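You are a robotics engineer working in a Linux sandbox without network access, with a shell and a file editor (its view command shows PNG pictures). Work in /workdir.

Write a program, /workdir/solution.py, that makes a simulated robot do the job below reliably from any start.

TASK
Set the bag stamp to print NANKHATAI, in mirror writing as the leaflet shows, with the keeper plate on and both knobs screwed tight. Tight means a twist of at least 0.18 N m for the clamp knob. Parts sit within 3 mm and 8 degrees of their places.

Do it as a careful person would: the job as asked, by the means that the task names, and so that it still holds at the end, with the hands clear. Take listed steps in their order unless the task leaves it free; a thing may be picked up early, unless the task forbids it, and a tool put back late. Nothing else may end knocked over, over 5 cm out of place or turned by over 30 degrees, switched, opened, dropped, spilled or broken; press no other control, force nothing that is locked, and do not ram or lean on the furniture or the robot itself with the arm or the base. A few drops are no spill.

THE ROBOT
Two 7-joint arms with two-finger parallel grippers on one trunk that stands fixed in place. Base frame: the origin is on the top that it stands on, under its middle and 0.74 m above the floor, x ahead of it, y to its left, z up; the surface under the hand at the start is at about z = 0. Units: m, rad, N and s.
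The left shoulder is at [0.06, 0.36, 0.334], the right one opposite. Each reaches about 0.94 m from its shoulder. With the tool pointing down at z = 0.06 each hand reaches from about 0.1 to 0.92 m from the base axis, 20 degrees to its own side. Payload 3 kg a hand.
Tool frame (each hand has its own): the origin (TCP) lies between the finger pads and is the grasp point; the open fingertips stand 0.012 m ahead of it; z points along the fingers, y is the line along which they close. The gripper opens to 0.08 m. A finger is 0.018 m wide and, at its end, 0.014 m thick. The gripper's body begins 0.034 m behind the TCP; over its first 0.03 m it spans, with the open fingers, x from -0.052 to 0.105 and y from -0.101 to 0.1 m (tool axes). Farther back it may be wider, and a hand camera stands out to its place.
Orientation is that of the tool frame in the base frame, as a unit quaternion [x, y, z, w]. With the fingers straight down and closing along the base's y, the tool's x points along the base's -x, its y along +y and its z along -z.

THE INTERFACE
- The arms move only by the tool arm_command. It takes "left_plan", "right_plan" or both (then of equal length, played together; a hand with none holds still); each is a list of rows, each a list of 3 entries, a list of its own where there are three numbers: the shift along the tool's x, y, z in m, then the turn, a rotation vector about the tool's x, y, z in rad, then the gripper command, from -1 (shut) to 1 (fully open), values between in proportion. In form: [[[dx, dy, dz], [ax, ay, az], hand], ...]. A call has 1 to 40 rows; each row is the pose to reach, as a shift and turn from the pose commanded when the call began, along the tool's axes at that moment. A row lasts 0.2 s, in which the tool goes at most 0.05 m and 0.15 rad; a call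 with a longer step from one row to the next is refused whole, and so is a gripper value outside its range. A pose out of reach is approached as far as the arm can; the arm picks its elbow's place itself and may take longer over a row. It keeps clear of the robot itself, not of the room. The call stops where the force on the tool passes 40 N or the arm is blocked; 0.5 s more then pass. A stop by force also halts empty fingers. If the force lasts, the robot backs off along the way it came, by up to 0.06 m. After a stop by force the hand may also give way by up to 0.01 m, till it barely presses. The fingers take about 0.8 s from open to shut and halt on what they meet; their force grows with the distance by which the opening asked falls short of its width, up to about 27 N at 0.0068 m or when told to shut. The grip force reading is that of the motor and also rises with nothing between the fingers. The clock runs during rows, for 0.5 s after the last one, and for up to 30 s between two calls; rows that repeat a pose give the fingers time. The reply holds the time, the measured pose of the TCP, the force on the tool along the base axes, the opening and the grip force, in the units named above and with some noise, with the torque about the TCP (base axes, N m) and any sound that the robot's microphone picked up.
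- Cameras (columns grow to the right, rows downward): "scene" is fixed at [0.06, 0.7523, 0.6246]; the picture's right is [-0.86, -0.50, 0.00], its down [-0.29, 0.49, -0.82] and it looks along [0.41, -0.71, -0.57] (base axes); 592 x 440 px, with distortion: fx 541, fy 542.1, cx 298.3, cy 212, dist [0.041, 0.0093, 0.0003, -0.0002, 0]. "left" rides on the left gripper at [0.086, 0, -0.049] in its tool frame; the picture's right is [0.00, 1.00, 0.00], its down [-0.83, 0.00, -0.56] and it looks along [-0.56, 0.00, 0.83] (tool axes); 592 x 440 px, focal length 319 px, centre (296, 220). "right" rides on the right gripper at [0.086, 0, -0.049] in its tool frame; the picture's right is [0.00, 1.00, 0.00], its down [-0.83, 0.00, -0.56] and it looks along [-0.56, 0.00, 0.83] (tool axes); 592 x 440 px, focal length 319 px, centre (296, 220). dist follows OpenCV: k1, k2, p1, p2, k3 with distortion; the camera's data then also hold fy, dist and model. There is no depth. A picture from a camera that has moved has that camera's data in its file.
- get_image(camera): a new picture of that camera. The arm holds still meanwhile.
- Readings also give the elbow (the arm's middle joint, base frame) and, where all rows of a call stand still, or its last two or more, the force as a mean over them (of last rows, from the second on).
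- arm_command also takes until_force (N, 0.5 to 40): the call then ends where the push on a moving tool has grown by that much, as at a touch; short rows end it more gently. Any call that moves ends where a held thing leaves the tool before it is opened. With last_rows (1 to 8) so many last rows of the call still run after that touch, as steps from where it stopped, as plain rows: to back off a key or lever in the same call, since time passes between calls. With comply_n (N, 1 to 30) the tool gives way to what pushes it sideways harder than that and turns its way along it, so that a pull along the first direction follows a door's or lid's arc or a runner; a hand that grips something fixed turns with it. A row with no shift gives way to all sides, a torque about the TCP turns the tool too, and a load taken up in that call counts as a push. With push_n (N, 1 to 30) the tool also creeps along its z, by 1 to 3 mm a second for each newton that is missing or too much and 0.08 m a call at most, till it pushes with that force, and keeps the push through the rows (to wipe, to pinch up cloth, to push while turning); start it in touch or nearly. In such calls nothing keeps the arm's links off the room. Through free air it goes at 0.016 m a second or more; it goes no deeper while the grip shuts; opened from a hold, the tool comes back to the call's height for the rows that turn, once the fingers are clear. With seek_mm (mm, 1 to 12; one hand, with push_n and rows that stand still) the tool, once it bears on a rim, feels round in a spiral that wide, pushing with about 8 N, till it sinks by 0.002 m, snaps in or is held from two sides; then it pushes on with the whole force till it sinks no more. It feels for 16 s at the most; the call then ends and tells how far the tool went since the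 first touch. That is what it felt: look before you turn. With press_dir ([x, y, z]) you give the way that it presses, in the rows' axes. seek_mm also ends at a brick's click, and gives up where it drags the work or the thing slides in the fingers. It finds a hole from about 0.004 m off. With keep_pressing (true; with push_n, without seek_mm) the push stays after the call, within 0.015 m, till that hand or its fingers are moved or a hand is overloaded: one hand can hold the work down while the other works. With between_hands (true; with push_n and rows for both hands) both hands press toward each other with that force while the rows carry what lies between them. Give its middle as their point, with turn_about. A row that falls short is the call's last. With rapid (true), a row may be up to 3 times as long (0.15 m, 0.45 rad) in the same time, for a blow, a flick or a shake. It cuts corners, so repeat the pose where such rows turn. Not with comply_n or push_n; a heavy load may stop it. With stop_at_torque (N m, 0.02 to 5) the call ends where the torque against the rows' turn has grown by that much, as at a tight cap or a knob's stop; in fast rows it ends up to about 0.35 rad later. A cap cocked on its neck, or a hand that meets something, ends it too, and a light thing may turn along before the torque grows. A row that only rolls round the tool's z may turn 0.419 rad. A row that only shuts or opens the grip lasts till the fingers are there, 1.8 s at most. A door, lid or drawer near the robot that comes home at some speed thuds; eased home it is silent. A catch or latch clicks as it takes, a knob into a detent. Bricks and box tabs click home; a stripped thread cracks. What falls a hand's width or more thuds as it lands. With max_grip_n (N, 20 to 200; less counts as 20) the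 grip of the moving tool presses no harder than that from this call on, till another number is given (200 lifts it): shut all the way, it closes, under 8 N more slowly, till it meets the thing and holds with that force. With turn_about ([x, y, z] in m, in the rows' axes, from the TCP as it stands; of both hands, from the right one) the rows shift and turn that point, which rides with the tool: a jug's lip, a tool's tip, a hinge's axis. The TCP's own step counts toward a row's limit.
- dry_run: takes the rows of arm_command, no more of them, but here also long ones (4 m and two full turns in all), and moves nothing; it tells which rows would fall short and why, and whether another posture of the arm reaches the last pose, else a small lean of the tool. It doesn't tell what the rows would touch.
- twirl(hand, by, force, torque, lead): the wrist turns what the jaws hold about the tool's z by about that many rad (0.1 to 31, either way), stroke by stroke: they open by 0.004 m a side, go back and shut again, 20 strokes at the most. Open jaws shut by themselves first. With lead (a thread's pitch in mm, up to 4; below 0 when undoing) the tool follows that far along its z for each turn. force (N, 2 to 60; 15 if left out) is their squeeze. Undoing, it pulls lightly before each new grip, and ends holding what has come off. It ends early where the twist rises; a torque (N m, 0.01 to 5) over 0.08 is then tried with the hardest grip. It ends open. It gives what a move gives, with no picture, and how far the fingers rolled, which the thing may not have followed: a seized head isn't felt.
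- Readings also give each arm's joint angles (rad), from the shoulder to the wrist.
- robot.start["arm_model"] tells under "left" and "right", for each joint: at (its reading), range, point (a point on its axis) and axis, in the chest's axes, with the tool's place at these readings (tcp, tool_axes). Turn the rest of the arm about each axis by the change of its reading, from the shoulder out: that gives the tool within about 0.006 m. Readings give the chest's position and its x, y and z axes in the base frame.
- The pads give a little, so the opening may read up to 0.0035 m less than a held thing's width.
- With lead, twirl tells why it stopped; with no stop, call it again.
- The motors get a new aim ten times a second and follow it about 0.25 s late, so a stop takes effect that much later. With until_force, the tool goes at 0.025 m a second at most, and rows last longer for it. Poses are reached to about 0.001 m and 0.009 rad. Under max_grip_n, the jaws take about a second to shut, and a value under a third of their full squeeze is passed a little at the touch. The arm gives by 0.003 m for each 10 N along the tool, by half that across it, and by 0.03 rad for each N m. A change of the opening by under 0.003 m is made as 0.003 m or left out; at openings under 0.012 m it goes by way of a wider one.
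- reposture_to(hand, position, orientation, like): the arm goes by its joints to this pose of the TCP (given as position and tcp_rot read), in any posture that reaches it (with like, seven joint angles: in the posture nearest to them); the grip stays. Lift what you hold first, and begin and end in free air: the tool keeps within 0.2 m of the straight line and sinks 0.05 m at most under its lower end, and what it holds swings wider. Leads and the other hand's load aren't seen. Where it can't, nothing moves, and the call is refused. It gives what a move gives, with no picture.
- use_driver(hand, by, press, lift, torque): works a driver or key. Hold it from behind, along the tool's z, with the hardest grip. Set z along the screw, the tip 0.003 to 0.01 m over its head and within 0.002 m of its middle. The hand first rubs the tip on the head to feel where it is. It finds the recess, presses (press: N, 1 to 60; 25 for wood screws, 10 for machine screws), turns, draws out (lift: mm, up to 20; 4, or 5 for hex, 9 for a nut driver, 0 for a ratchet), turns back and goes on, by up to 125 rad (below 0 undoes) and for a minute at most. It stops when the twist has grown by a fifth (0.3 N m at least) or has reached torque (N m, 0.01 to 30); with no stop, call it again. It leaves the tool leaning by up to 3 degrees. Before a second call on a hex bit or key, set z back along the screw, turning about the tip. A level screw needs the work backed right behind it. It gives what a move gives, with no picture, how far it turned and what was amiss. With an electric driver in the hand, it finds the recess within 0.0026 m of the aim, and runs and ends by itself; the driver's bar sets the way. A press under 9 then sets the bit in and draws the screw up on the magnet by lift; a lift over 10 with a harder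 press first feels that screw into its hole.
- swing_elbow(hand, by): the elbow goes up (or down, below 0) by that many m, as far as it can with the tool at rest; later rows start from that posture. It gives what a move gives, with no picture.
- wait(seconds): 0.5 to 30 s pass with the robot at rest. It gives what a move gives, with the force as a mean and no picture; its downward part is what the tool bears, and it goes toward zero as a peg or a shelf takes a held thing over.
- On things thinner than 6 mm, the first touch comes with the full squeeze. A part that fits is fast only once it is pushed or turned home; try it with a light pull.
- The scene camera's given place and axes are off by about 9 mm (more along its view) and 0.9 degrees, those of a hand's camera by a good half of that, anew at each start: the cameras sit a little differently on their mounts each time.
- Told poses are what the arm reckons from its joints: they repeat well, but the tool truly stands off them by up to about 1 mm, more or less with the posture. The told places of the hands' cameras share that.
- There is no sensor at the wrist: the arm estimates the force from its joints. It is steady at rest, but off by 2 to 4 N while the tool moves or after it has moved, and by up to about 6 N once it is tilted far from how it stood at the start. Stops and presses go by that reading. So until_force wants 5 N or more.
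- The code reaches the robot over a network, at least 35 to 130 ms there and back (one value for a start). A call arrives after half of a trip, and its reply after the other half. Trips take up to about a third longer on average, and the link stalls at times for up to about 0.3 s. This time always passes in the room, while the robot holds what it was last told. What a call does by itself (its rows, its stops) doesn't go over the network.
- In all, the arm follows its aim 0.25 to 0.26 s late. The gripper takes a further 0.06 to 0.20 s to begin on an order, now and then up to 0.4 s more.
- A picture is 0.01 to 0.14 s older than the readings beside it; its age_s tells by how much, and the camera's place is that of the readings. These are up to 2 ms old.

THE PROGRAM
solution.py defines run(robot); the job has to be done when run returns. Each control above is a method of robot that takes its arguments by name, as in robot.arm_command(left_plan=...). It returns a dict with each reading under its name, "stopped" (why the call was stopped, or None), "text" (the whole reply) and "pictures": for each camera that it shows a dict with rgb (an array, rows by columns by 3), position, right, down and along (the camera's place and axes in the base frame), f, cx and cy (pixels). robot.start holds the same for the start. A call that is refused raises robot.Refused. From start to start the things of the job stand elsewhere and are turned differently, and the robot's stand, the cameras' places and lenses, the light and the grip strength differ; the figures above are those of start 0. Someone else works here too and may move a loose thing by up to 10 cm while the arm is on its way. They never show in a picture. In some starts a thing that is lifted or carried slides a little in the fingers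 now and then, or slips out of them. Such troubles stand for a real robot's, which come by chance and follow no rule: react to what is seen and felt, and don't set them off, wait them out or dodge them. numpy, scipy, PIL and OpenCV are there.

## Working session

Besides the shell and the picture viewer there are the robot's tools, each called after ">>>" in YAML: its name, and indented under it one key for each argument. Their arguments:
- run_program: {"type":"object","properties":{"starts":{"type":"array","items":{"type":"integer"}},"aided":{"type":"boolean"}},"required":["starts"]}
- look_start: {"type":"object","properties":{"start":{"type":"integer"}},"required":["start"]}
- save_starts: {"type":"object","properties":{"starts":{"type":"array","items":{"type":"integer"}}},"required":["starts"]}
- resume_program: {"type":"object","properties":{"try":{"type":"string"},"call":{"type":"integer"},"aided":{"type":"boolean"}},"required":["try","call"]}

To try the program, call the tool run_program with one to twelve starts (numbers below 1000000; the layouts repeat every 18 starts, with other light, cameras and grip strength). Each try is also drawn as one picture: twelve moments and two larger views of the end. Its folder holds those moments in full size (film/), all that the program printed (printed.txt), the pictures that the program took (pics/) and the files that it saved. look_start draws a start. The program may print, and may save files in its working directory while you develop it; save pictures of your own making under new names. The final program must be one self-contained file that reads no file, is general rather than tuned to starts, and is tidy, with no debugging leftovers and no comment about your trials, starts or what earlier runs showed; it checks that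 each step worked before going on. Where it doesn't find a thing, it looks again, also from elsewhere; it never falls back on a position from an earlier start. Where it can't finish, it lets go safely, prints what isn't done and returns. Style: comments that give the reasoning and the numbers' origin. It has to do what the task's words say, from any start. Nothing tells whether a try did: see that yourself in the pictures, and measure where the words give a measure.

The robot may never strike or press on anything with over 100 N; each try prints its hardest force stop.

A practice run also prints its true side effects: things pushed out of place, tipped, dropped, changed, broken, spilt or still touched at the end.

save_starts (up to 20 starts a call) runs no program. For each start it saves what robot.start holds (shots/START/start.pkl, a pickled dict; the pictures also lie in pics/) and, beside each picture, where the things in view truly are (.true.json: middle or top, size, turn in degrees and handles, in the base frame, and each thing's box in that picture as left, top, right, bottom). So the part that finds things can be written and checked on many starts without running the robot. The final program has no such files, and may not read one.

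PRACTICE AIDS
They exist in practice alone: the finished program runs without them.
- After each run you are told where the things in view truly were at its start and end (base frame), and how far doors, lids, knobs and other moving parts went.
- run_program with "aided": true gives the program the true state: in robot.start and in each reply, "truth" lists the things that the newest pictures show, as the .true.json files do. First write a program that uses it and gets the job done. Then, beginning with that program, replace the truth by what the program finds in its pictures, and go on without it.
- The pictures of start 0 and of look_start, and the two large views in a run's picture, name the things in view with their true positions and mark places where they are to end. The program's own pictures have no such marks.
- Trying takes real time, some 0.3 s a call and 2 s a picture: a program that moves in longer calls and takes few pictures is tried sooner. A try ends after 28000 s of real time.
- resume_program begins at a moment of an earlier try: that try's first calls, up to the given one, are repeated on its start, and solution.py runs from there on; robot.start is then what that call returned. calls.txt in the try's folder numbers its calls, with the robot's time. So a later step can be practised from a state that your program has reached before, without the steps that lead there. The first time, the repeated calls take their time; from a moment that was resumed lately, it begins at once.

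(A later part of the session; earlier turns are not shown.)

```bash
cd /workdir; cat dev/p4_plan.py
```

```text
# ----------------------------------------------------------------------------------------------
# Ways to hold a thing and to set it down
# ----------------------------------------------------------------------------------------------

HOVER = 0.055       # the hand looks from this high over a grasp, clear of the tallest block
PLAY = 0.010        # the fingers open this much wider than the thing, if there is room
KNOB_OPENING = 0.034    # between strokes; wider, the fingers would meet the last letter
ALL_ROUND = np.arange(0, 360, 30) * DEG
ON_ITS_SIDE = 8     # the cost of setting a thing down other than upright
ARM_WEIGHT = 0.3    # what the arm's comfort counts beside the safety of a grasp
HAND_OUTLINE = np.unique((PALM + fingers(0.02)).corners.reshape(-1, 3) * [1, 0, 1], axis=0)


def lifted(P, by):
    """Tool poses moved upward, in the plane of the pads so that these pass the thing freely."""
    up = np.array([0, 0, 1]) - P[..., 2, 1, None] * P[..., :3, 1]
    return pose(by * up / norm(up)[..., None]) @ P


def lowest(T, points):
    """The height of the lowest of the points, for each of the poses T."""
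    return (T[..., 2, :3] @ points.T).min(-1) + T[..., 2, 3]


def tightness(gap, weight):
    """A cost for coming nearer than 5 mm, the sum of what pictures and arm may be off by."""
    return np.where(gap > 0.0008, weight * np.maximum(1 - gap / 0.005, 0), np.inf)


def resting(shape):
    """What may point up when a thing rests: its top or a side. A block's narrow sides slope by 8 degrees."""
    sides = [(1, 0, 0), (-1, 0, 0), (0, 0.99, -0.139), (0, -0.99, -0.139)]
    return np.vstack([(0, 0, 1), raised(circle(1, 12), 0) if shape is KNOB else sides])


def settled(shape, T, level):
    """The pose into which a thing tips when it is let go so: the nearest way that it can rest."""
    up = max(resting(shape), key=lambda up: up @ T[2, :3])
    axis = np.cross(T[:3, :3] @ up, [0, 0, 1])
    about = shift(*shape.middle(T))
    return shape.rest(about @ twist(np.r_[0, 0, 0, axis]) @ inv(about) @ T, level)


def stances(shape, held, drop=0.0):
    """How to set down a thing that is held so (in tool axes): tool poses over the origin, costs.

    The hand can tilt by about 33 degrees with its camera down and by 62 with it up before it meets
    the table, which together is just enough to stand a lying block up. A block may be let go a few
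    degrees off upright; it tips only at 20. Failing that, the thing is laid on a side. Where the hand
    would come down first, the thing may be left to fall by `drop`.
    """
    ups = held[:, :3, :3] @ resting(shape).T
    best, cheapest = np.zeros_like(held), np.full(len(held), np.inf)
    for side, lean in itertools.product(range(ups.shape[-1]), (0, 2, -2, 4, -4, 7, -7)):
        x, y, z = ups[..., side].T
        P = DOWN @ spin(1, np.arctan2(x, -z) + lean * DEG)
        P[:, 2, 3] = -lowest(P @ held, shape.corners)
        P[:, 0, 3] = -(P @ held @ [*shape.middle(np.eye(4)), 1])[:, 0]
        room = lowest(P, HAND_OUTLINE)
        fall = np.clip(0.001 - room, 0, drop)
        P[:, 2, 3] += fall
        cost = ON_ITS_SIDE * (side > 0) + 0.2 * abs(lean) + tightness(room + fall, 2) + fall / MM
        better = (cost < cheapest) & (P[:, 2, 2] < 0) & (np.abs(y) < 0.25)
        best[better], cheapest[better] = P[better], cost[better]
    return best, cheapest


@dataclass
class Grasps:
    """Tool poses in a thing's frame. Those of one `family` differ only by a shift.

    Each has the width between the pads, a cost, and further costs for setting the thing down and
    for fitting it to the holder.
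    """
    T: np.ndarray
    family: np.ndarray
    width: np.ndarray
    cost: np.ndarray
    setting: np.ndarray
    fitting: np.ndarray

    def ranked(self, T, to_fit, laid=0):
        """The grasps that keep the hand off the table with the thing at T, best first, and costs.

        The more often a thing has just been `laid` on a side, the more it costs to do so again.
        """
        poses = T @ self.T
        tilt, roll = np.arccos(np.clip(-poses[:, 2, 2], -1, 1)), np.abs(poses[:, 2, 1])
        use = self.fitting if to_fit else self.setting + 4 * laid * (self.setting >= ON_ITS_SIDE)
        cost = self.cost + use + 2 * tilt + 2 * roll
        index = np.flatnonzero(np.isfinite(cost) & (tilt < 72 * DEG) & (roll < 0.72))
        index = index[lowest(poses[index], HAND_OUTLINE) > 0.0008]
        index = index[np.argsort(cost[index])]
        return index, cost[index]


def face(x, z0, z1):
    """Points 2 mm apart on a flat side, `x` mm to both sides of its middle."""
    return np.array(list(itertools.product(np.arange(1 - x, x, 2), [0], np.arange(z0 + 1, z1, 2)))) * MM


def side_grasps(shape, width, frames, step, side, avoid=np.zeros((0, 3)), fits=lambda T: False):
    """Grasps across two opposite sides, along the y of each frame and at any tilt about it.

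    The more of `side` the pads cover the better, and they must keep off `avoid`. `fits` tells
    which of the grasps leave room for fitting the thing.
    """
    tilts, x, z = (a.ravel() for a in np.meshgrid(np.arange(0, 360, step), np.arange(-14, 15, 2),
                                                  np.arange(-8, 33, 2)))
    T = pose(np.c_[x, 0 * x, z] * MM) @ DOWN @ spin(1, tilts * DEG)

    def under_pad(points, margin):
        x, z = (np.float32(row[:, :3]) @ np.float32(points.T) + row[:, 3:] for row in inv(T).swapaxes(0, 1)[::2])
        return (np.abs(x) < 0.009 + margin) & (z > -0.009) & (z < 0.012 + margin)

    cover = under_pad(side, 0).mean(1)
    cover /= cover.max()
    # The thing stays 6 mm clear of the palm, and a round one has to lie well within the pads' width.
    off_centre = np.abs(inv(T)[:, 0] @ [*side.mean(0), 1])
    keep = ((cover > 0.27) & ~under_pad(avoid, 0.0025).any(1) & ((off_centre < 0.004) | (shape is not KNOB))
            & (lowest(inv(frames[0] @ T), shape.corners) > -0.028))
    each = lambda values: np.tile(values[keep], len(frames))
    T = (frames[:, None] @ T[keep]).reshape(-1, 4, 4)
    family = each(tilts) + 360 * np.repeat(np.arange(len(frames)), keep.sum()) + 1j * width
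    return Grasps(T, family, np.full(len(T), width), 1.5 / each(cover) - 1.5 + 0.03 * np.abs(each(x)),
                  stances(shape, inv(T))[1], np.where(fits(T), 0, np.full(len(T), np.inf)))


def all_grasps():
    """The grasps of blocks, knobs and the plate, by their colour."""
    # A block goes into its pocket held across the holder, by its body, with the hand above its foot.
    across = side_grasps(BLANK, 0.019, spin(2, [0, np.pi]), 3, face(7, FOOT_TOP, BODY_TOP), face(7, 0, FOOT_TOP),
                         lambda T: (lowest(T, HAND_OUTLINE) > 0.0115) & (T[:, 2, 2] < -0.7))
    along = side_grasps(BLANK, 0.014, spin(2, [np.pi / 2, -np.pi / 2]), 3, face(9, 0, BODY_TOP))
    ends = shift(z=TYPE_HEIGHT / 2 * MM) @ spin(0, [np.pi / 2, -np.pi / 2]) @ shift(z=-0.015)
    by_ends = side_grasps(BLANK, 0.031, ends, 6, face(6, 7, 23))
    by_foot = side_grasps(BLANK, 0.024, spin(2, [0, np.pi]), 3, face(7, 1, FOOT_TOP))
    kinds = (across, along, by_ends, by_foot)
    block = Grasps(*map(np.concatenate, zip(*(vars(kind).values() for kind in kinds))))
    # A knob is screwed about the tool's own axis.
    knob = side_grasps(KNOB, 0.025, spin(2, np.arange(0, 360, 15) * DEG), 6, face(3, 2, KNOB_TOP),
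                       fits=lambda T: (T[:, 2, 2] < -0.999) & (norm(T[:, :2, 3]) == 0) & (T[:, 2, 3] > 0.013))
    # The plate is held across its width with the fingertips 5 mm below it, if its support lets them.
    # It hangs level when held near its middle; 14 mm off that, the camera has the window's end in view.
    # Where one side is blocked, it can be taken by a rail, with a finger in the window, and put back
    # on its rests.
    x, rail, z, turns = (a.ravel() for a in np.meshgrid([-14, -30, 0, 20], [0, -1, 1], [7, 9, 11, 13], [0, 180]))
    plate = Grasps(spin(2, turns * DEG) @ pose(np.c_[x * MM, rail * (0.021 - RAIL / 2), z * MM]) @ DOWN,
                   turns + rail + 1j * x, np.where(rail, RAIL, 0.042), 0.1 * np.abs(x + 14) + 0.3 * (z - 7),
                   2.0 * np.abs(rail), np.where(rail, np.inf, 0))
    return {"cream": block, "dark": knob, "brass": plate}


@dataclass
class Plan:
    """A way to take a thing: the tool's pose in the thing's frame, and the fingers' settings."""
    arm: Arm
    thing: Thing
    grasp: np.ndarray
    width: float
    opening: float
    cost: float


class Planner:
    """Chooses grasps, places to set things down, and strokes.

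    `failed` lists the arms and tool poses that have been tried in vain, so that a second attempt
    goes about it differently.
    """

    def __init__(self, scene):
        self.scene, self.grasps, self.failed = scene, all_grasps(), []
        self.laid = 0   # how many times in a row a thing has been set down on a side

    def room(self, thing, poses, opening):
        """A cost for the hand's nearness to other things; most for those that could be upset."""
        points = np.array(poses)[:, :3, 3]
        middle = points.mean(0)
        within = norm(points - middle).max() + 0.2
        return sum(tightness(hand_gap(poses, opening, boxes.near(middle, within), 0.005), weight)
                   for boxes, weight in ((self.scene.fixtures(), 1), (self.scene.things(but=thing), 4)))

    def effort(self, arm, thing, P):
        """The arm's cost for coming down to the pose P."""
        misses = [apart(P, Q) for tried, Q in self.failed if tried is arm]
        return (ARM_WEIGHT * arm.effort([lifted(P, HOVER), P], self.scene.obstacles(but=thing))
                + sum(3 * np.exp(-distance / 0.02 - angle / 0.3) for distance, angle in misses))

    def seat_room(self, thing, poses, width):
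        """The hand's room at a seat, shut and opened; taken a little above, as it may stop there."""
        poses = lifted(poses, 0.006 if thing.shape is PLATE else 0.002)
        shut = self.room(thing, poses, width) if thing.is_block else 0
        return 0.5 * np.minimum(shut, 8) + self.room(thing, poses, width + 0.008)

    def grasp(self, arm, thing, seats=None):
        """The best plan for taking the thing, or None.

        With `seats`, the grasp must suit fitting the thing, at one of these poses if any are given;
        else it must suit setting the thing down.
        """
        grasps = self.grasps[thing.shape.cue]
        index, cost = grasps.ranked(thing.T, seats is not None, self.laid)
        best, tried = Plan(arm, thing, None, 0, 0, np.inf), defaultdict(list)
        for first in range(0, len(index), 300):
            if cost[first] > best.cost - 0.8:
                break
            chunk, found = index[first:first + 300], []
            for width in set(grasps.width[chunk]):
                these = grasps.width[chunk] == width
                G, base = grasps.T[chunk[these]], cost[first:first + 300][these]
                if seats:
                    base = base + np.min([self.seat_room(thing, seat @ G, width) for seat in seats], 0)
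                for play, extra in ((0.006, 1),) if width == RAIL else ((PLAY, 0), (0.006, 1)):
                    total = base + extra + self.room(thing, thing.T @ G, width + play)
                    found += [(c, i, width + play) for c, i in zip(total, chunk[these]) if c < np.inf]
            for total, i, opening in sorted(found):
                # Nearly equal grasps fare alike with the arm, so only the best of a family is tried;
                # but close to the arm's own column a few millimetres decide.
                P = thing.T @ grasps.T[i]
                out = min(norm(P[:2, 3] - arm.chain.shoulder[:2]), 0.2)
                if total > best.cost - 0.8 or any(cheaper <= total and out < before + 0.003
                                                  for cheaper, before in tried[grasps.family[i]]):
                    continue
                if self.room(thing, [lifted(P, by) for by in (0.012, 0.025, 0.04, HOVER)], opening).max() > total:
                    continue
                tried[grasps.family[i]].append((total, out))
                total += self.effort(arm, thing, P)
                if seats and total < best.cost:
                    total += min(self.effort(arm, thing, seat @ grasps.T[i]) for seat in seats)
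                if total < best.cost:
                    best = Plan(arm, thing, grasps.T[i], grasps.width[i], opening, total)
        return best if best.cost < np.inf else None

    def seat(self, arm, thing, seats, held):
        """Which of the seats suits the arm best with the thing held so; None if none will do."""
        poses = np.array(seats) @ inv(held)
        costs = self.seat_room(thing, poses, arm.width) + [self.effort(arm, thing, P) for P in poses]
        return costs.argmin() if costs.min() < np.inf else None

    def spots(self, arm, reach):
        """Level places on the table or the mat with `reach` of room round them, clear of the walls,
        the leaflet and the arms' feet by a hand's breadth."""
        scene = self.scene
        xy = np.array(list(itertools.product(np.arange(0.2, 0.6, 0.015), np.arange(-0.55, 0.5, 0.015))))
        spots = raised(xy, 0.004)
        keep = scene.supports().distance(spots) > reach - 0.01
        if scene.mat is not None:
            on_mat = MAT.solid.at(scene.mat).grown([-reach / 2, -reach / 2, 0]).distance(spots) < 0
            keep, spots[on_mat, 2] = keep | on_mat, 0.012
        keep &= scene.things().distance(spots) > reach
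        keep &= (scene.screens() + scene.walls()).distance(spots + [0, 0, 0.06]) > reach + 0.07
        keep &= np.minimum(*(norm(xy - a.chain.shoulder[:2]) for a in (arm, arm.other))) > 0.25
        return spots[keep] - [0, 0, 0.004]

    def spot(self, arm, thing, held):
        """The tool pose for setting the thing down near the hand, at a place and turn from which it
        can be taken up again in the best way; and the level there. None if there is no room."""
        if thing.shape is PLATE:
            return self.on_rests(arm, thing, held)
        (stance,), (cost,) = stances(thing.shape, held[None], drop=0.004)
        spots = self.spots(arm, 0.045)
        if cost == np.inf or not len(spots):
            return None
        grasps = self.grasps[thing.shape.cue]
        again = grasps.ranked(stance @ held, cost < ON_ITS_SIDE, self.laid + 1)[0][:1]
        uses = [(stance, arm.width + PLAY), *zip(stance @ held @ grasps.T[again], grasps.width[again] + PLAY)]
        way = 3 * norm(spots[:, :2] - arm.T[:2, 3])
        spots, way = spots[np.argsort(way)], np.sort(way)
        best, cheapest = None, np.inf
        for first, yaw in itertools.product(range(0, len(spots), 80), np.arange(0, 360, 20) * DEG):
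            if way[first] > cheapest - 0.8:
                break
            places, cost = pose(spots[first:first + 80], rot(2, yaw)), way[first:first + 80]
            for P, opening in uses:
                # A further 10 mm from other things leave room for the poses to change a little.
                cost = (cost + self.room(thing, lifted(places @ P, 0.001), opening)
                        + (hand_gap(places @ P, opening, self.scene.things(), 0.015) < 0.015))
            if cost.min() < cheapest - 0.8:
                place = places[cost.argmin()]
                total = cost.min() + sum(self.effort(arm, thing, place @ P) for P, _ in uses)
                if total < cheapest:
                    best, cheapest = (place @ stance, place[2, 3]), total
        return best

    def on_rests(self, arm, plate, held):
        """The same for the plate, which goes back on its rests."""
        T = self.scene.plate_home
        k = self.seat(arm, plate, [T, T @ HALF_TURN], held)
        return None if k is None else ((T, T @ HALF_TURN)[k] @ inv(held), T[2, 3])

    def dragging(self, arm, plate):
        """How to drag a plate that can't be taken where it lies: the tool's first pose and its shift;
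        or None.

        The shut fingers press on the inner edge of a rail and draw the plate off sideways, downhill
        if it leans. 25 mm free a side for a finger; from the top of the holder it takes twice that.
        """
        scene, T = self.scene, plate.T
        distance = 0.05 if lowest(T, PLATE.corners) > 0.012 else 0.025
        loose = sum((thing.solid for thing in scene.loose), scene.upright_things())
        best, cheapest = None, np.inf
        for side, x, turn in itertools.product((1, -1), (0, 0.025, -0.025, 0.05, -0.05), (0, np.pi)):
            out = rot(2, yaw_of(T)) @ [0, side, 0]
            edge = carry(T, [x, side * (0.021 - RAIL), PLATE_TOP * MM])
            P = flat(*edge + 0.005 * out + [0, 0, 0.012], yaw_of(T) + np.pi / 2 + turn) @ DOWN
            moved = PLATE.solid.at(flat(*(T[:3, 3] + distance * out)[:2], 0.004, yaw_of(T)))
            cost = (40 * abs(x) + tightness(moved.gaps(loose).min(), 4)
                    - 100 * moved.gaps(HOLDER.solid.at(scene.holder)).min()
                    + self.room(plate, [lifted(P, 0.003), lifted(P, HOVER), shift(*distance * out) @ P], 0).max())
            if side * T[2, 1] < np.sin(10 * DEG) and cost < cheapest:
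                cost += self.effort(arm, plate, P)
                if cost < cheapest:
                    best, cheapest = (P, distance * out), cost
        return best

    def strokes(self, arm, stud):
        """How to turn a knob with the TCP at this point: the tool's poses above it and along a stroke,
        or None; and a cost.

        The open fingers must pass the last letter, and the hand the leaflet and the other hand.
        """
        scene, step = self.scene, 15 * DEG
        poses = shift(*stud) @ DOWN @ spin(2, np.arange(24) * step)
        letters = sum((thing.solid.at(scene.holder) for thing in scene.fitted.values() if thing.is_block), NOTHING)
        tall = scene.upright_things() + PALM.grown(0.01).at(arm.other.chain.tool(arm.other.q))
        free = (hand_gap(poses, KNOB_OPENING, letters) > 0.002) & (hand_gap(poses, 0.04, tall) > 0.008)
        best, cheapest = None, np.inf
        for count, first in itertools.product((10, 8, 6, 4, 2), range(24)):
            shortness = 0.5 * (10 - count)
            if shortness < cheapest - 2.5 and np.roll(free, -first)[:count + 1].all():
                way = [lifted(poses[first], HOVER), *np.roll(poses, -first, 0)[:count + 1:2]]
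                cost = shortness + arm.effort(way, scene.obstacles())
                if cost < cheapest:
                    best, cheapest = way, cost
        return best, cheapest

    def steadying(self, arms, stud):
        """Which arm is to hold the stamp down while the other turns the knob at this point, and its
        pose in the holder's frame; None if no two ways go together.

        The shut fingers press on one of the far letters: these stand highest, so the hand can lean
        away to any side.
        """
        holder = self.scene.holder
        end = -np.sign(carry(inv(holder), stud)[0])
        grasps = np.array([flat(end * k * PITCH * MM, 0, (POCKET_FLOOR + TYPE_HEIGHT) * MM, yaw) @ DOWN
                           @ spin(1, tilt * DEG) @ shift(0.009 * np.sign(tilt), 0, -0.012)
                           for k, yaw, tilt in itertools.product((4, 2), ALL_ROUND, (0, -25, 25, 45))])
        poses = holder @ grasps
        # The turning hand sweeps 115 mm round the stud; the farther the other keeps from that the better.
        away = norm(PALM.at(poses).corners[..., :2] - stud[:2]).reshape(len(poses), -1).min(1)
        costs = 30 * np.maximum(0.19 - away, 0) + sum(self.room(None, lifted(poses, by), 0) for by in (0.005, HOVER))
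        options = [(costs[k] + self.effort(arm, None, poses[k]), arm, k)
                   for arm in arms for k in np.argsort(costs)[:30] if costs[k] < np.inf]
        best, cheapest = None, np.inf
        for cost, arm, k in sorted(options, key=lambda option: option[0]):
            descent = [lifted(poses[k], HOVER), poses[k]]
            path = cost < cheapest - 3 and next(arm.ways(descent, may_wander=False), None)
            if path:
                # The strokes are planned as if this arm were there already.
                real, arm.q = arm.q, arm.chain.follow(path[-1][None], *descent)[0][0]
                way, turning = self.strokes(arm.other, stud)
                if cost + turning < cheapest and next(arm.other.ways(way, may_wander=False), None):
                    best, cheapest = (arm, grasps[k]), cost + turning
                arm.q = real
        return best
```

```bash
cd /workdir; sed -n 1,360p dev/p5_task.py
```

```text
# ----------------------------------------------------------------------------------------------
# The job
# ----------------------------------------------------------------------------------------------

TOUCH = 7           # N: a contact, as against the 2 to 4 N that the force reading is off in motion
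TIGHT = 0.27        # N m: half as much again as is asked for, since the wrist only estimates it
BARELY_TIGHT = 0.2
PATIENCE = 2800     # s: the job takes about 1000 s without a mishap
HOLD_DOWN = 12      # N: at least 6 N arrive, and 2 N of friction at the far letters hold 0.3 N m
KNOB_SEAT = (HOLDER_TOP + PLATE_TOP) * MM
THREAD = 0.006      # a knob meets the thread this far above its seat,
LEAD = 0.001        # and sinks by this much a turn
KNOB_GRIP = 0.014   # the TCP's height over that seat: the fingertips then clear the plate by 2 mm
SPARES = "LE"
# A close view takes in 0.18 m to all sides. A block that falls may tumble a quarter of a metre.
WHOLE_TABLE = np.array([(x, y) for x in (0.1, 0.28, 0.46, 0.62) for y in np.arange(-0.5, 0.6, 0.18)])


@dataclass(eq=False)
class Place:
    """Where a part goes, in the holder's frame.

    `jam` is how far above its seat a part may stop and still have gone in; a part that sits on top
    of the dividers, the letters or the stud stops higher.
    """
    name: str
    shape: Shape
    seats: list
    jam: float

    def takes(self, thing):
        return thing.shape is self.shape and (thing.upright or self.shape is PLATE)

    def holds(self, off):
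        """Whether a part that is this pose off a seat is in it."""
        if self.shape is KNOB:
            return norm(off[:2, 3]) < 0.005 and off[2, 2] > np.cos(8 * DEG)
        misses = carry(off, self.shape.corners) - self.shape.corners
        return norm(misses[:, :2]).max() < 0.003 and np.abs(misses[:, 2]).max() < self.jam


def places():
    both_ways = lambda T: [T, T @ HALF_TURN]
    letters = [Place(f"letter {k + 1} ({letter})", BLOCKS[letter],
                     both_ways(pocket(k))[:1 + (letter in SAME_UPSIDE_DOWN)], 0.006)
               for k, letter in enumerate(WORD)]
    plate = Place("the keeper plate", PLATE, both_ways(shift(z=HOLDER_TOP * MM)), 0.011)
    knobs = [Place(f"knob {k + 1}", KNOB, list(shift(x * MM, 0, KNOB_SEAT + THREAD) @ spin(2, ALL_ROUND)), 0.004)
             for k, x in enumerate((STUD_X, -STUD_X))]
    return letters + [plate] + knobs


def viewpoint(point, distance, yaw, tilt):
    """The tool pose from which the hand camera looks at the point, this far off the vertical."""
    R = spin(2, yaw) @ DOWN @ spin(1, CAMERA_LEAN - tilt)
    return shift(*(np.array(point) - carry(R @ MOUNT, [0, 0, distance]))) @ R


class Job:
    def __init__(self, robot):
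        self.robot, self.scene = robot, Scene()
        self.planner = Planner(self.scene)
        self.left, self.right = (Arm(robot, name, self.scene) for name in ("left", "right"))
        self.left.other, self.right.other = self.right, self.left
        self.cameras = {"left": Camera(), "right": Camera()}
        self.arm = self.left        # the one at work; the other waits aside
        self.carried = None         # the thing in its hand,
        self.held = None            # and that thing's pose in tool axes
        self.unsearched = list(WHOLE_TABLE)     # where to look if parts are missing,
        self.missed = np.array([0.35, 0.2])     # the nearest to this point first
        self.places, self.tight = places(), []

    # Arms

    def arms_for(self, point):
        return (self.left, self.right) if point[1] > -0.04 else (self.right, self.left)

    def park(self, arm):
        side = np.sign(arm.chain.shoulder[1])
        aside = shift(0.34, 0.52 * side, 0.42) @ spin(2, 0.5 * side) @ DOWN
        if apart(arm.T, aside)[0] > 0.01:
            arm.go([aside])

    def use(self, arm):
        self.arm = arm.other
        self.park(arm.other)
        self.arm = arm

    def lower(self, P):
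        """Comes down to the pose P or to a touch. Returns how far above P the tool has stopped."""
        arm = self.arm
        above = lambda: arm.T[2, 3] - P[2, 3]
        # The arm stops a quarter of a second late, so the last 20 mm go at 10 mm a second.
        stopped = above() > 0.024 and arm.move(lifted(P, 0.02), step=0.005, until_force=TOUCH)
        stopped = stopped or arm.move(P, step=0.002, until_force=TOUCH)
        log("lower", stopped, "above %.1f" % (above() / MM), arm.force)  # DEBUG
        return above()

    def rise(self):
        """Lifts the hand straight up till it and its load are clear of everything on the table."""
        arm = self.arm
        low = (PALM + fingers(arm.width) + arm.load).at(arm.T).corners[..., 2].min()
        if low < HOVER:
            # Slowly at first, so that what the fingers brush isn't dragged along.
            start = arm.aim
            stopped = arm.move(*[lifted(start, by) for by in (0.003, 0.008, 0.016, max(HOVER + 0.005 - low, 0.03))])
            if stopped and stopped != FELL_SHORT:
                raise Trouble(f"the {arm.name} hand is stuck: {stopped}")

    # Looking

    def picture(self):
        # The arm takes about a second after a move to settle within 0.1 mm.
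        self.arm.command("wait", seconds=0.5)
        name = self.arm.name
        return View(self.robot.get_image(camera=name)["pictures"][name], self.cameras[name],
                    fingers(self.arm.width))

    def look(self, arm, point, distance, tilt, yaws=ALL_ROUND):
        """A list with a view of the point, from the one of these sides that suits the arm best; an
        empty list if it can take none of them."""
        self.use(arm)
        obstacles, screens = self.scene.obstacles(), self.scene.screens() + STAND
        options = []
        for yaw in yaws:
            P = viewpoint(point, distance, yaw, tilt * DEG)
            hand = (PALM + fingers(arm.opening) + arm.load).at(P)
            if (hand.gaps(obstacles + CLUTTER).min() > 0.015
                    and not screens.hide((P @ MOUNT)[:3, 3], np.array([point]) + [0, 0, 0.02])[0]):
                options.append((arm.effort([P], obstacles), P))
        for cost, P in sorted(options, key=lambda option: option[0])[:2]:
            try:
                if cost < np.inf:
                    arm.go([P])
                    return [self.picture()]
            except Trouble as trouble:
                print(trouble)
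        return []

    def look_twice(self, point, distance, tilts=(8, 36)):
        """Two views of the point from different sides, by whichever arm can take them."""
        views = []
        for arm in (self.arm,) if self.carried else self.arms_for(point):
            for tilt in (*tilts, 22, 45):
                sights = [(view.eye - point) / norm(view.eye - point) for view in views]
                yaws = [yaw for yaw in ALL_ROUND
                        if all(-(viewpoint(point, 1, yaw, tilt * DEG) @ MOUNT)[:3, 2] @ sight < np.cos(33 * DEG)
                               for sight in sights)]
                views += self.look(arm, point, distance, tilt, yaws)
                if len(views) == 2:
                    return views
        return views

    def overview(self, x=0.36, distance=0.335):
        """Views that cover the whole width of the table from high up."""
        sweep = ((self.left, 0.42), (self.left, 0.18), (self.right, -0.02), (self.right, -0.22), (self.right, -0.42))
        return [view for arm, y in sweep for view in self.look(arm, (x, y, 0), distance, 10, [0])]

    def survey(self):
        """Finds the holder, calibrates the cameras on it, and then finds everything else."""
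        scene = self.scene
        for arm in (self.left, self.right):
            arm.glide(shift(z=max(0.38 - arm.T[2, 3], 0)) @ arm.aim, step=0.045)
        views = []
        for x in (0.36, 0.42, 0.3):
            views += self.overview(x)
            scene.holder, scene.leaflet = find_oblong(views, HOLDER, "grey", 133, 26, HOLDER_TOP), find_leaflet(views)
            if scene.holder is not None and scene.leaflet is not None:
                break
        else:
            raise Trouble("the holder or the leaflet is nowhere to be seen")
        # The holder is alike at both ends. As in the leaflet, the letters' tops point away.
        if scene.holder[0, 1] < 0:
            scene.holder = scene.holder @ HALF_TURN
        for arm in (self.right, self.left):
            self.calibrate(arm, [view for view in views if view.camera is self.cameras[arm.name]])
        scene.map_large_things(views)
        scene.discover(views)

    def calibrate(self, arm, far_views):
        """Views aimed beside the holder's middle tell the camera's roll from the holder's turn."""
        camera = self.cameras[arm.name]
        sides = ((0, 5, 0.2, 0, 0.04), (45, 34, 0.22, -0.04, 0), (90, 30, 0.19, 0.05, 0),
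                 (180, 15, 0.2, 0, -0.03), (225, 20, 0.2, 0.04, 0), (270, 10, 0.17, -0.06, 0))
        for _ in range(3):
            T = self.scene.holder
            views = [view for yaw, tilt, distance, x, y in sides for view in self.look(
                arm, carry(T, [x, y, 0.017]), distance, tilt, yaw_of(T) + np.array([yaw, yaw + 15]) * DEG)]
            if len(views) > 3:
                T, agree = calibrate(camera, views + far_views, T)
                log("calibrated", arm.name, len(views), agree, (inv(MOUNT) @ camera.mount)[:3, 3] / MM, rotvec(inv(MOUNT) @ camera.mount) / DEG, T[:2, 3] / MM, yaw_of(T) / DEG)  # DEBUG
                if agree:
                    self.scene.holder = T
                    return
            # The holder may have been moved since the first views.
            camera.mount, far_views = MOUNT, []
            self.find_holder()
        raise Trouble(f"the {arm.name} camera's pictures of the holder don't agree")

    def find_holder(self):
        """Looks for the holder afresh, round where it was."""
        scene = self.scene
        views = self.look_twice(carry(scene.holder, [0, 0, 0.017]), 0.32, (8, 28))
        if not views:
            raise Trouble("the holder can't be looked at")
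        if any(place.shape is PLATE for place in scene.fitted):
            T = find_oblong(views, PLATE, "brass", 133, 21, 22, least=0.25)     # partly covered
        else:
            T = find_oblong(views, HOLDER, "grey", 133, 26, HOLDER_TOP)
        yaw, starts = yaw_of(scene.holder), [scene.holder]
        if T is not None:
            starts.append(flat(*T[:2, 3], 0, yaw + wrap(2 * (yaw_of(T) - yaw)) / 2))
        # A fallen plate may hide one long side and shift the match; the letters then tell.
        shape = scene.stamp() if scene.fitted else HOLDER
        T, share, _ = max((fit_level(views, shape, T @ shift(y=dy), [8, 4, 2])
                           for T in starts for dy in (0, -0.008, 0.008)), key=lambda fit: fit[2])
        log("find holder", round(share, 2), (inv(scene.holder) @ T)[:3, 3] / MM, (yaw_of(T) - yaw_of(scene.holder)) / DEG)  # DEBUG
        if share < 0.3:
            raise Trouble("the holder is not to be seen")
        scene.holder = T

    def find_plate(self):
        """Looks for the plate where it was, then over the whole table."""
        scene = self.scene
        others = scene.round_plate()
        views = self.look_twice(scene.plate.middle, 0.3, (8, 30)) if scene.plate else []
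        T = find_plate(views, others) if views else None
        if T is None:
            views, T = [], find_plate(self.overview(), others)
        if T is None:
            raise Trouble("the plate is not to be seen")
        if scene.plate_home is None:
            scene.plate_home = flat(*T[:2, 3], RESTS_TOP * MM, yaw_of(T))
        if not views or apart(T, scene.plate_home)[0] > 0.006:
            # Off its rests it may lean, which only views from its two long sides show for certain.
            scene.plate = Thing(PLATE, T)
            for side in (90, 270):
                for arm in self.arms_for(T[:3, 3]):
                    seen = self.look(arm, T[:3, 3], 0.28, 25, yaw_of(T) + np.array([side, side - 35, side + 35]) * DEG)
                    views += seen
                    if seen:
                        break
            better = find_plate(views, others) if views else None
            T = T if better is None else better
        else:
            T = flat(*T[:2, 3], RESTS_TOP * MM, yaw_of(T))
        scene.plate = Thing(PLATE, scene.bear_plate(T), sure=True)
        log("plate", len(views), T[:3, 3] / MM, scene.plate.T[2, 3] / MM, "yaw", yaw_of(T) / DEG, "roll, pitch", np.arcsin(T[2, 1::-1]) / DEG, [(t["centre"], t["yaw"], t["tilt"]) for t in _D["last"] if "plate" in t["name"] and "tilt" in t])  # DEBUG

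    def inspect(self, thing):
        """Looks closely at a thing, and with it at the doubtful ones round it."""
        scene = self.scene
        near = [other.middle for other in scene.doubtful() if norm(other.middle - thing.middle) < 0.08]
        point, looks = thing.middle if thing.looks else np.mean(near + [thing.middle], 0), thing.looks
        thing.sure = False
        scene.update(self.look_twice(point, (0.19, 0.15, 0.22)[looks % 3], ((8, 36), (30, 30), (20, 40))[looks % 3]))
        for other in scene.loose:
            if norm(other.middle - thing.middle) < 0.015:
                other.looks = looks + 1

    def miss(self, point):
        """Notes that a thing has gone from here."""
        self.missed = point[:2]
        self.unsearched.append(self.missed)

    def search(self):
        """Looks for missing things at the next of the places where they may be."""
        spot = self.unsearched.pop(norm(np.array(self.unsearched) - self.missed).argmin())
        self.scene.update(self.look_twice(np.r_[spot, 0.01], 0.27))

    # Handling

    def take(self, plan):
        """Picks the thing up, after a last look from just above it."""
        arm, thing, scene = plan.arm, plan.thing, self.scene
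        log("take", thing, thing.middle, plan)  # DEBUG
        self.use(arm)
        arm.grip(plan.opening)
        P = thing.T @ plan.grasp
        self.planner.failed.append((arm, P))
        arm.go([lifted(P, HOVER), P])
        if not self.check_lying(thing, self.picture()):
            raise Trouble(f"the {thing} isn't where it was")
        P = thing.T @ plan.grasp
        if self.planner.room(thing, [P, lifted(P, 0.02)], plan.opening).max() == np.inf:
            raise Trouble(f"there is no room to take the {thing} that way")
        arm.glide(lifted(P, 0.045))
        thing.sure = False
        if self.lower(P) > 0.002:
            raise Trouble(f"the hand met something over the {thing}")
        # The pads give, so the width reads up to 3.5 mm short.
        if not -0.0035 < arm.grip(0) - plan.width < 0.002:
            arm.grip(plan.opening)
            raise Trouble(f"the fingers didn't shut on the {thing} as they should")
        self.planner.failed.pop()
        scene.remove(thing)
        self.carried, self.width = thing, plan.width
        self.hold(inv(plan.grasp))
        self.rise()

    def hold(self, held):
        self.held, self.arm.load = held, self.carried.shape.solid.at(held)

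    def check_load(self, view):
        """Measures how the thing sits in the hand."""
        if self.arm.width < self.width - 0.004:
            raise Trouble(f"the {self.carried} has slipped out of the hand")
        held, share, hits = fit_held(view, self.carried.shape, self.held)
        log("held", self.carried, round(share, 2), hits, (held - self.held)[:3, 3] / MM, rotvec(held @ inv(self.held)) / DEG)  # DEBUG
        if share > 0.5 and hits > 10:
            self.hold(held)
        return share > 0.5 and hits > 10

    def release(self, T, play):
        """Lets go of the thing, which should then lie at T, and returns a view of it."""
        arm, thing = self.arm, self.carried
        arm.grip(arm.width + play)
        self.carried, arm.load = None, NOTHING
        thing.T, thing.level = T, lowest(T, thing.shape.corners)
        thing.leans, thing.sure, thing.looks = False, False, 0
        self.scene.add(thing)
        self.rise()
        return self.picture()

    def check_lying(self, thing, view):
        thing.sure = self.scene.still_there(thing, view)
        if not thing.sure:
            self.miss(thing.middle)
        return thing.sure

    def put_down(self):
        """Sets the carried thing down on a free place, upright if the grasp allows; if there is no
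        such place, right under the hand."""
        arm, thing = self.arm, self.carried
        for _ in range(4):
            self.check_load(self.picture())
            P, level = self.planner.spot(arm, thing, self.held) or (arm.aim, 0)
            log("put down", thing, P[:3, 3], "tilt", np.arcsin(P[2, 0]) / DEG)  # DEBUG
            self.planner.failed.append((arm, P))
            arm.go([lifted(P, HOVER), P])
            self.planner.failed.pop()
            before = self.held
            self.check_load(self.picture())
            if apart(before, self.held)[1] < 3 * DEG:
                break
        # The thing is pressed down lightly, but the bare hand is kept off the table.
        self.lower(lifted(P, level + max(-0.0015 - lowest(P @ self.held, thing.shape.corners),
                                         0.0003 - lowest(P, HAND_OUTLINE) - 0.01 * (thing.shape is PLATE))))
        view = self.release(settled(thing.shape, arm.T @ self.held, level), PLAY)
        self.planner.laid = 0 if thing.upright else self.planner.laid + 1
        self.check_lying(thing, view)

    def check_holder(self, view):
        """Refits the holder in a close view; tells whether it is still there."""
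        scene = self.scene
        others = sum((thing.solid for thing in scene.loose), self.arm.load.grown(0.001).at(view.tool))
        T, share, hits = fit_holder(view, scene.stamp(), scene.holder, others)
        log("holder", round(share, 2), hits, (inv(scene.holder) @ T)[:3, 3] / MM, (yaw_of(T) - yaw_of(scene.holder)) / DEG)  # DEBUG
```

```bash
cd /workdir; sed -n 361,700p dev/p5_task.py; cat dev/p6_debug.py; cat lg.sh
```

```text
        if share > 0.55 and hits > 40:
            scene.holder = T
        return share > 0.55 and hits > 40

    def press_in(self, P, jam):
        """Lowers the carried part to the tool pose P. Returns how far above that it has stopped.

        The arm is too stiff to slide down a chamfer, so where the part stops on a rim, the hand
        feels round for the hole; the plate may stop twice, on the letters and on the studs.
        """
        arm = self.arm
        above, before = self.lower(lifted(P, -0.001)) - 0.001, np.inf
        while 0.6 * jam < above < min(before - 0.0015, 0.025):
            arm.move(arm.aim, rest=2, push_n=8, seek_mm=4, press_dir=arm.downward)
            arm.aim, before, above = arm.T, above, arm.T[2, 3] - P[2, 3]
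            log("seek", (inv(P) @ arm.T)[:3, 3] / MM)  # DEBUG
        return above

    def insert(self, place):
        """Brings the carried part over its place, measures both, and lowers it in."""
        arm, thing, scene = self.arm, self.carried, self.scene
        for _ in range(3):
            seats = [scene.holder @ seat for seat in place.seats]
            k = self.planner.seat(arm, thing, seats, self.held)
            if k is None:
                break
            seat = inv(scene.holder) @ seats[k]
            goal = lambda: scene.holder @ seat @ inv(self.held)
            arm.go([lifted(goal(), HOVER), goal()])
            view = self.picture()
            if not self.check_load(view):
                break
            if not self.check_holder(view):
                self.find_holder()
                continue
            P = goal()
            arm.glide(lifted(P, HOVER), lifted(P, 0.04))
            if self.press_in(P, place.jam) > place.jam:
                self.check_load(self.picture())     # it may only have slid down in the fingers
            if (arm.T - goal())[2, 3] < place.jam:
                # Feeling for the hole may have dragged the holder along.
                scene.holder = shift(*(arm.T - goal())[:2, 3]) @ scene.holder
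                view = self.release(scene.holder @ seat, 0.008)
                self.check_holder(view)
                thing.T = scene.holder @ seat
                # A knob is caught by the thread at once; it is looked at again before it is turned.
                thing.sure = place.shape is KNOB or self.check_lying(thing, view)
                return
            print(f"{place.name} did not go in")
            self.rise()
        raise Trouble(f"{place.name} won't go in with this grasp")

    def shift_aside(self, things):
        """Stands up or moves the one of these things that is easiest to take; False if none can be."""
        for choice in (0, 1):
            plans = [self.planner.grasp(self.arms_for(thing.middle)[choice], thing) for thing in things]
            if any(plans):
                self.take(min(filter(None, plans), key=lambda plan: plan.cost))
                self.put_down()
                return True
        return False

    def drag_plate(self):
        """Draws a plate that has fallen where it can't be taken into the open; False if it can't."""
        plate = self.scene.plate
        for arm in self.arms_for(plate.middle):
            found = self.planner.dragging(arm, plate)
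            if found:
                P, by = found
                log("drag", arm.name, carry(inv(plate.T), P[:3, 3]) / MM, by / MM)  # DEBUG
                self.use(arm)
                arm.grip(0)
                self.planner.failed.append((arm, P))
                arm.go([lifted(P, HOVER), P, shift(*by) @ P])
                arm.glide(lifted(P, 0.03))
                plate.sure = False
                if not 0.001 < self.lower(lifted(P, -0.006)) < 0.011:
                    raise Trouble("the hand didn't come down on the plate")
                # Slowly, so that the hand keeps up as the plate sinks.
                arm.move(shift(*by) @ arm.aim, step=0.0013, push_n=HOLD_DOWN, press_dir=arm.downward)
                log("dragged", (arm.T - P)[:3, 3] / MM, arm.force)  # DEBUG
                arm.aim, plate.T = arm.T, shift(*by) @ plate.T
                self.rise()
                return True
        return False

    # Steps

    def recover(self):
        """Frees the hand after trouble, and sets down what it may still hold."""
        arm = self.arm
        if self.carried and arm.command("wait", seconds=0.5) and arm.width < self.width - 0.004:
            print(f"the {self.carried} was lost on the way")
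            log("lost at", arm.T[:3, 3] / MM)  # DEBUG
            if self.carried.shape is PLATE:
                T = arm.T @ self.held
                self.scene.plate = Thing(PLATE, flat(*T[:2, 3], 0.02, yaw_of(T)))
            else:
                self.miss(arm.T[:3, 3])
            self.carried, arm.load = None, NOTHING
        self.rise()
        if self.carried:
            self.put_down()

    def advance(self, place):
        """Makes one move toward getting a part into this place."""
        scene = self.scene
        doubtful = scene.doubtful()
        if doubtful:
            return self.inspect(min(doubtful, key=lambda thing: norm(thing.middle - self.arm.T[:3, 3])))
        # A part that is not accounted for might lie in the hand's way.
        if scene.complete():
            self.unsearched = list(WHOLE_TABLE)
        elif self.unsearched:
            return self.search()
        scene.mistaken = 0
        if place.shape is PLATE and not (scene.plate and scene.plate.sure):
            return self.find_plate()
        if scene.note_fitted(place):
            return None
        movable = [thing for thing in scene.loose if not (thing.letter and thing.letter in SPARES)]
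        if self.shift_aside([thing for thing in scene.loose if scene.on_holder(thing)]):
            return None
        ready = [thing for thing in scene.loose + [scene.plate] if thing and place.takes(thing)]
        seats = [] if place.shape is KNOB else [scene.holder @ seat for seat in place.seats]
        for choice in (0, 1):
            plans = [self.planner.grasp(self.arms_for(thing.middle)[choice], thing, seats) for thing in ready]
            if any(plans):
                self.take(min(filter(None, plans), key=lambda plan: plan.cost))
                self.insert(place)
                return scene.note_fitted(place)
        # A part that stands too close to others is moved; one that lies is stood up and then read.
        wanted = ready or [thing for thing in movable if thing.shape.cue == place.shape.cue and not thing.upright]
        neighbours = [thing for thing in movable
                      if any(0 < norm(thing.middle - other.middle) < 0.09 for other in wanted)]
        if self.shift_aside(wanted):
            return None
        if place.shape is PLATE and self.drag_plate():
            raise Trouble("the plate lay where it couldn't be taken")
        if self.shift_aside(neighbours):
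            return None
        # Something must have been seen wrongly: all is looked at afresh, and one more part looked for.
        for thing in scene.loose + ready:
            thing.sure, thing.looks = False, min(thing.looks, 2)
        self.unsearched, scene.mistaken = list(WHOLE_TABLE), 0 if place.shape is PLATE else 1
        raise Trouble(f"nothing can be taken for {place.name}")

    def measure_knob(self, knob, views):
        """Notes how high a knob stands on its stud. Returns its pose as the views show it, or None."""
        scene = self.scene
        fits = [fit_level(views, KNOB, scene.holder @ shift(*knob.T[:2, 3], z), [5, 3, 2, 2], scene.things(knob),
                          (0.001, 0.001, 0.002, 1e-4)) for z in KNOB_SEAT + np.linspace(0, THREAD, 5)]
        T, share, hits = max(fits, key=lambda fit: fit[1] * fit[2])
        log("knob", [(round(f[1], 2), f[2], round(f[0][2, 3] / MM, 1)) for f in fits], (inv(scene.holder) @ T)[:3, 3] / MM)  # DEBUG
        if share < 0.5:
            return None
        knob.T = shift(*knob.T[:2, 3], T[2, 3])
        return T

    def steady(self, arm, grasp):
        """Holds the stamp down. Left to itself it would turn along at about 0.2 N m."""
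        scene, self.arm = self.scene, arm
        arm.grip(0)
        arm.go([lifted(scene.holder @ grasp, HOVER), scene.holder @ grasp])
        if not self.check_holder(self.picture()):
            raise Trouble("the holder isn't where it was")
        P = scene.holder @ grasp
        arm.glide(lifted(P, 0.03))
        if not 0.001 < self.lower(lifted(P, -0.007)) < 0.01:
            raise Trouble("the hand didn't come down on the letters")
        arm.move(arm.aim, rest=5, push_n=HOLD_DOWN, keep_pressing=True, press_dir=arm.downward)
        log("pressing", arm.force, (inv(P) @ arm.T)[:3, 3] / MM)  # DEBUG
        arm.aim = arm.T

    def stroke(self, P, angle, **options):
        """Grips the knob at the pose P, turns by the angle, lets go and turns back. Returns how far
        the hand has turned, and whether the twist has stopped it."""
        arm = self.arm
        if abs(arm.grip(0) - 0.025) > 0.003:
            raise Trouble("the fingers didn't shut on the knob as they should")
        stopped = arm.move(P @ spin(2, angle), turn=0.3, **options)
        rolled = rotvec(inv(P) @ arm.T)[2]
        arm.grip(KNOB_OPENING)
        arm.glide(P @ spin(2, rolled), P, turn=0.4)
        log("stroke", round(rolled, 2), stopped and stopped[:60])  # DEBUG
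        return max(rolled, 0.1), "torque" in (stopped or "")

    def turn_home(self, knob, P, angle):
        """Turns the knob down its thread, stroke by stroke, till the twist shows that it is tight."""
        seated = 2 * np.pi * THREAD / LEAD
        most, tight = max(knob.turned, seated) + 4 * np.pi, False
        # Before the thread is used up, a twist only comes from the hand pulling sideways.
        while not (tight and knob.turned > seated - 0.5):
            if knob.turned > most:
                raise Trouble("the knob turns on and on")
            # Half a turn past the seat with no stop, the fingers are slipping: their grip is weak.
            torque = TIGHT if knob.turned < seated + np.pi else BARELY_TIGHT
            rolled, tight = self.stroke(P, angle, stop_at_torque=torque)
            knob.turned += rolled
        # After a stop the hand swings back a little and eases the knob. So the last strokes have
        # none; the fingers slip at about 0.3 N m, which keeps the thread safe.
        for _ in range(round(150 * DEG / angle + 0.3)):
            self.stroke(P, angle)

    def screw(self, place):
        """One hand holds the stamp while the other turns the knob down; then looks whether it is home."""
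        scene, knob = self.scene, self.scene.fitted[place]
        stud = lambda: carry(scene.holder, [*knob.T[:2, 3], KNOB_SEAT + KNOB_GRIP])
        for arm in (self.arm, self.arm.other):
            self.park(arm)
        found = self.planner.steadying((self.left, self.right), stud())
        if found is None:
            raise Trouble(f"the hands have no room to tighten {place.name}")
        helper, arm = found[0], found[0].other
        log("steady", helper.name, found[1][:3, 3] / MM, np.arcsin(found[1][2, 0]) / DEG)  # DEBUG
        self.planner.failed.append((helper, scene.holder @ found[1]))
        try:
            self.steady(*found)
            self.arm = arm
            way = self.planner.strokes(arm, stud())[0]
            if way is None:
                raise Trouble(f"there is no room to turn {place.name}")
            P, angle = way[1], apart(way[1], way[-1])[1]
            arm.grip(KNOB_OPENING)
            arm.go(way)
            view = self.picture()
            self.check_holder(view)
            T = self.measure_knob(knob, [view])
            if T is None:
                raise Trouble(f"{place.name} is not to be seen on its stud")
            if not knob.turned and T[2, 3] < KNOB_SEAT + THREAD / 3:
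                # Upside down, a knob doesn't catch the thread and drops right onto the plate.
                knob.T, knob.level = T, KNOB_SEAT
                knob.turn_over()
                scene.add(scene.fitted.pop(place))
                raise Trouble(f"{place.name} is upside down")
            P[:2, 3] = T[:2, 3]
            arm.glide(lifted(P, 0.045))
            if self.lower(P) > 0.002:
                raise Trouble(f"the hand met something over {place.name}")
            self.turn_home(knob, P, angle)
            self.rise()
            self.measure_knob(knob, [self.picture()])
        finally:
            # The turning hand leaves first: it may reach over the other.
            arm.grip(KNOB_OPENING)
            for self.arm in (arm, helper):
                self.rise()
                self.park(self.arm)
        if knob.T[2, 3] > KNOB_SEAT + THREAD / 2:
            raise Trouble(f"{place.name} is stuck short of the plate")
        self.planner.failed.pop()
        self.tight.append(place)

    def review(self):
        """After trouble: finds the holder again, and checks that the knobs on it are still there."""
        scene = self.scene
        self.find_holder()
        for place, knob in list(scene.fitted.items()):
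            if place.shape is KNOB and place not in self.tight:
                point = carry(scene.holder, knob.middle)
                views = self.look_twice(point, 0.17)
                if views and not any(self.measure_knob(knob, [view]) is not None for view in views):
                    del scene.fitted[place]
                    self.miss(point)

    def is_done(self, place):
        return place in (self.tight if place.shape is KNOB else self.scene.fitted)

    def complete(self, place):
        """Goes on till this place's part is on and tight; after trouble it frees the hand and looks again."""
        moves, troubles, shaken = itertools.count(), 0, False
        while troubles < 12 and self.arm.time < PATIENCE and next(moves) < 60:
            try:
                self.recover()
                if shaken:
                    shaken = False
                    self.review()
                if self.is_done(place):
                    return
                if place in self.scene.fitted:
                    self.screw(place)
                else:
                    self.advance(place)
            except Trouble as trouble:
                print(trouble)
                troubles, shaken = troubles + 1, True
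        raise Trouble(f"giving up on {place.name}")

    def work(self):
        self.survey()
        for place in self.places:
            self.complete(place)
            log(place.name, "is on")  # DEBUG

    def let_go(self):
        """Sets down what the hand still holds: on a free place, or else gently where it is."""
        try:
            self.recover()
        except Trouble:
            if self.carried:
                arm = self.arm
                self.lower(shift(z=-lowest(arm.T @ self.held, self.carried.shape.corners)) @ arm.aim)
                self.release(arm.T @ self.held, PLAY)

    def finish(self):
        """Lets go, takes the hands clear and tells what is not done."""
        for step in (self.let_go, lambda: self.park(self.arm), lambda: self.park(self.arm.other)):
            try:
                step()
            except Trouble as trouble:
                print(trouble)
        missing = [f"{place.name} is not {'tight' if place in self.scene.fitted else 'on'}"
                   for place in self.places if not self.is_done(place)]
        print("Not done: " + "; ".join(missing) if missing else f"The stamp is set to print {WORD}.")


def run(robot):
    job = Job(robot)
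    try:
        job.work()
    except Trouble as trouble:
        print(trouble)
    finally:
        job.finish()


# ---- development only ----
import resource, pickle, time, traceback, builtins
np.set_printoptions(precision=2, suppress=True, linewidth=200)
_LOG = open("log.txt", "w"); _D = dict(job=None, n=0, calls=0, t=0, truth={})
def log(*a):
    builtins.print(f"[{_D['calls']} {_D['t']:.0f}s]", *a, file=_LOG, flush=True)
def print(*a):
    log("PRINT", *a); builtins.print(*a)
def _plan(p):
    P = p.thing.T @ p.grasp
    return f"{p.arm.name} c{p.cost:.1f} w{p.width*1e3:.0f}/{p.opening*1e3:.0f} tilt {np.arcsin(P[2,0])/DEG:.0f} roll {np.arcsin(P[2,1])/DEG:.0f} at {(p.grasp[:3,3]*1e3).round(0)} low {lowest(P,HAND_OUTLINE)*1e3:.1f}"
Plan.__repr__ = _plan
def _err(th, truth):
    tr = [t for t in truth if "tilt" in t and ("block" in t["name"]) == th.is_block and ("plate" in t["name"]) == (th.shape is PLATE)]
    if not tr: return ""
    c = carry(th.T, [0, 0, .0155 if th.is_block else .002 if th.shape is PLATE else .006]); t = min(tr, key=lambda t: norm(c - t["centre"]))
    return f"<{t['name'][6:8]} t{t['tilt']} e{((c - t['centre'])*1e3).round(1)}>"
def _thing(th, truth):
    return f"{th}@{(th.middle*1e3).round(0)} t{np.arccos(th.T[2,2].clip(-1,1))/DEG:.0f}{'L'*th.leans}{'' if th.sure else '?'} {_err(th, truth)}"
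class _Robot:
    def __init__(s, r): s.r = r; s.start = r.start; s.Refused = r.Refused
    def __getattr__(s, name):
        def call(**k):
            try: o = getattr(s.r, name)(**k)
            except s.r.Refused as e: log("REFUSED", name, e); raise
            if _D["calls"] % 100 == 0: log("clock", time.strftime("%H:%M:%S"), "cpu %.0f" % time.process_time(), "rss", resource.getrusage(0).ru_maxrss // 1024)
            _D["calls"] += 1; _D["t"] = o.get("time", _D["t"])
            if name == "get_image":
                job = _D["job"]; p = dict(o["pictures"][k["camera"]]); rgb = p.pop("rgb"); cam = job.cameras[k["camera"]]
                _D["last"] = o.get("truth", [])
                for t in _D["last"]: _D["truth"][t["name"], tuple(t["centre"])] = t
                p.update(label=traceback.extract_stack()[-3].name, arm=k["camera"], width=job.arm.width, truth=o.get("truth"), png=cv2.imencode(".png", rgb)[1], mount=cam.mount, wood=cam.wood, state=_state(job))
                with open("pics.pkl", "ab") as f: pickle.dump(p, f)
                log("pic", _D["n"], p["label"], k["camera"]); _D["n"] += 1
            elif name == "dry_run":
                if "fall short" in o["text"]: log("DRY", o["text"])
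            else:
                if o.get("stopped") and "until_force" not in k: log("STOPPED", name, o["stopped"])
                for line in o["text"].split("\n"):
                    if "sound" in line or "heard" in line or "thud" in line: log("SOUND", line)
            return o
        return call
def _pack(th):
    return th and (next(k for k, s in {**BLOCKS, "blank": BLANK, "knob": KNOB, "plate": PLATE}.items() if s is th.shape), th.T, th.level, th.leans, th.sure, th.letter, th.looks)
def _state(job):
    sc = job.scene
    return dict(large={k: getattr(sc, k) for k in ("holder", "leaflet", "mat", "board", "plate_home")}, boxes={k: (getattr(sc, k).T, getattr(sc, k).half) for k in ("cloth",)},
                plate=_pack(sc.plate), loose=[_pack(t) for t in sc.loose], fitted={p.name: _pack(t) for p, t in sc.fitted.items()}, carried=_pack(job.carried), held=job.held,
                cams={k: (c.mount, c.wood) for k, c in job.cameras.items()}, q=(job.left.q, job.right.q), call=_D["calls"], arm=job.arm.name, tight=[p.name for p in job.tight], width=getattr(job, "width", 0), openings=(job.left.opening, job.right.opening))
_init = Job.__init__
def _job(self, robot): _init(self, _Robot(robot)); _D["job"] = self
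Job.__init__ = _job
def _wrap(name):
    f = getattr(Scene, name)
    def g(self, *a, **k):
        before = {id(t): t.sure for t in self.loose}; old = list(self.loose); t0 = time.process_time(); r = f(self, *a, **k)
        if name == "update" or not _D.get("seen"):
            _D["seen"] = 1; truth = _D["last"] if name == "update" and len(a[0]) == 1 else list(_D["truth"].values())
            if Scene.checks: log("  checks", str(Scene.checks).replace("np.float64", "")); Scene.checks.clear()
            for t in self.loose:
                if before.get(id(t)) is None or before[id(t)] and not t.sure: log("  new " if id(t) not in before else "  doubt", _thing(t, truth), str(getattr(t, "dbg", "")[:3]).replace("np.float64", ""))
            gone = [t for t in old if t not in self.loose and self.things().distance(t.middle) > 0.004]
            if gone: log("  gone", [_thing(t, []) for t in gone])
            log("  count", len(self.blocks), len(self.knobs), len(self.fitted), "cpu %.1f" % (time.process_time() - t0))
        return r
    setattr(Scene, name, g)
_wrap("update"); _wrap("discover")
#!/bin/sh
# lg.sh rundir [pattern to drop]
grep -v "^\[[0-9]* [0-9]*s\] \(pic\|  checks\|  count\)" /workdir/runs/$1/log.txt | sed 's/stopped in row [0-9]* ([a-z]* hand): the force on the tool changed by as much as was asked; the commanded pose now lies on the row.s line, as far along as the tool got/TOUCH/; s/\[([0-9-]*, [0-9.-]*, [0-9.]*, [0-9]*), (.*$//' | uniq | cut -c1-200
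```

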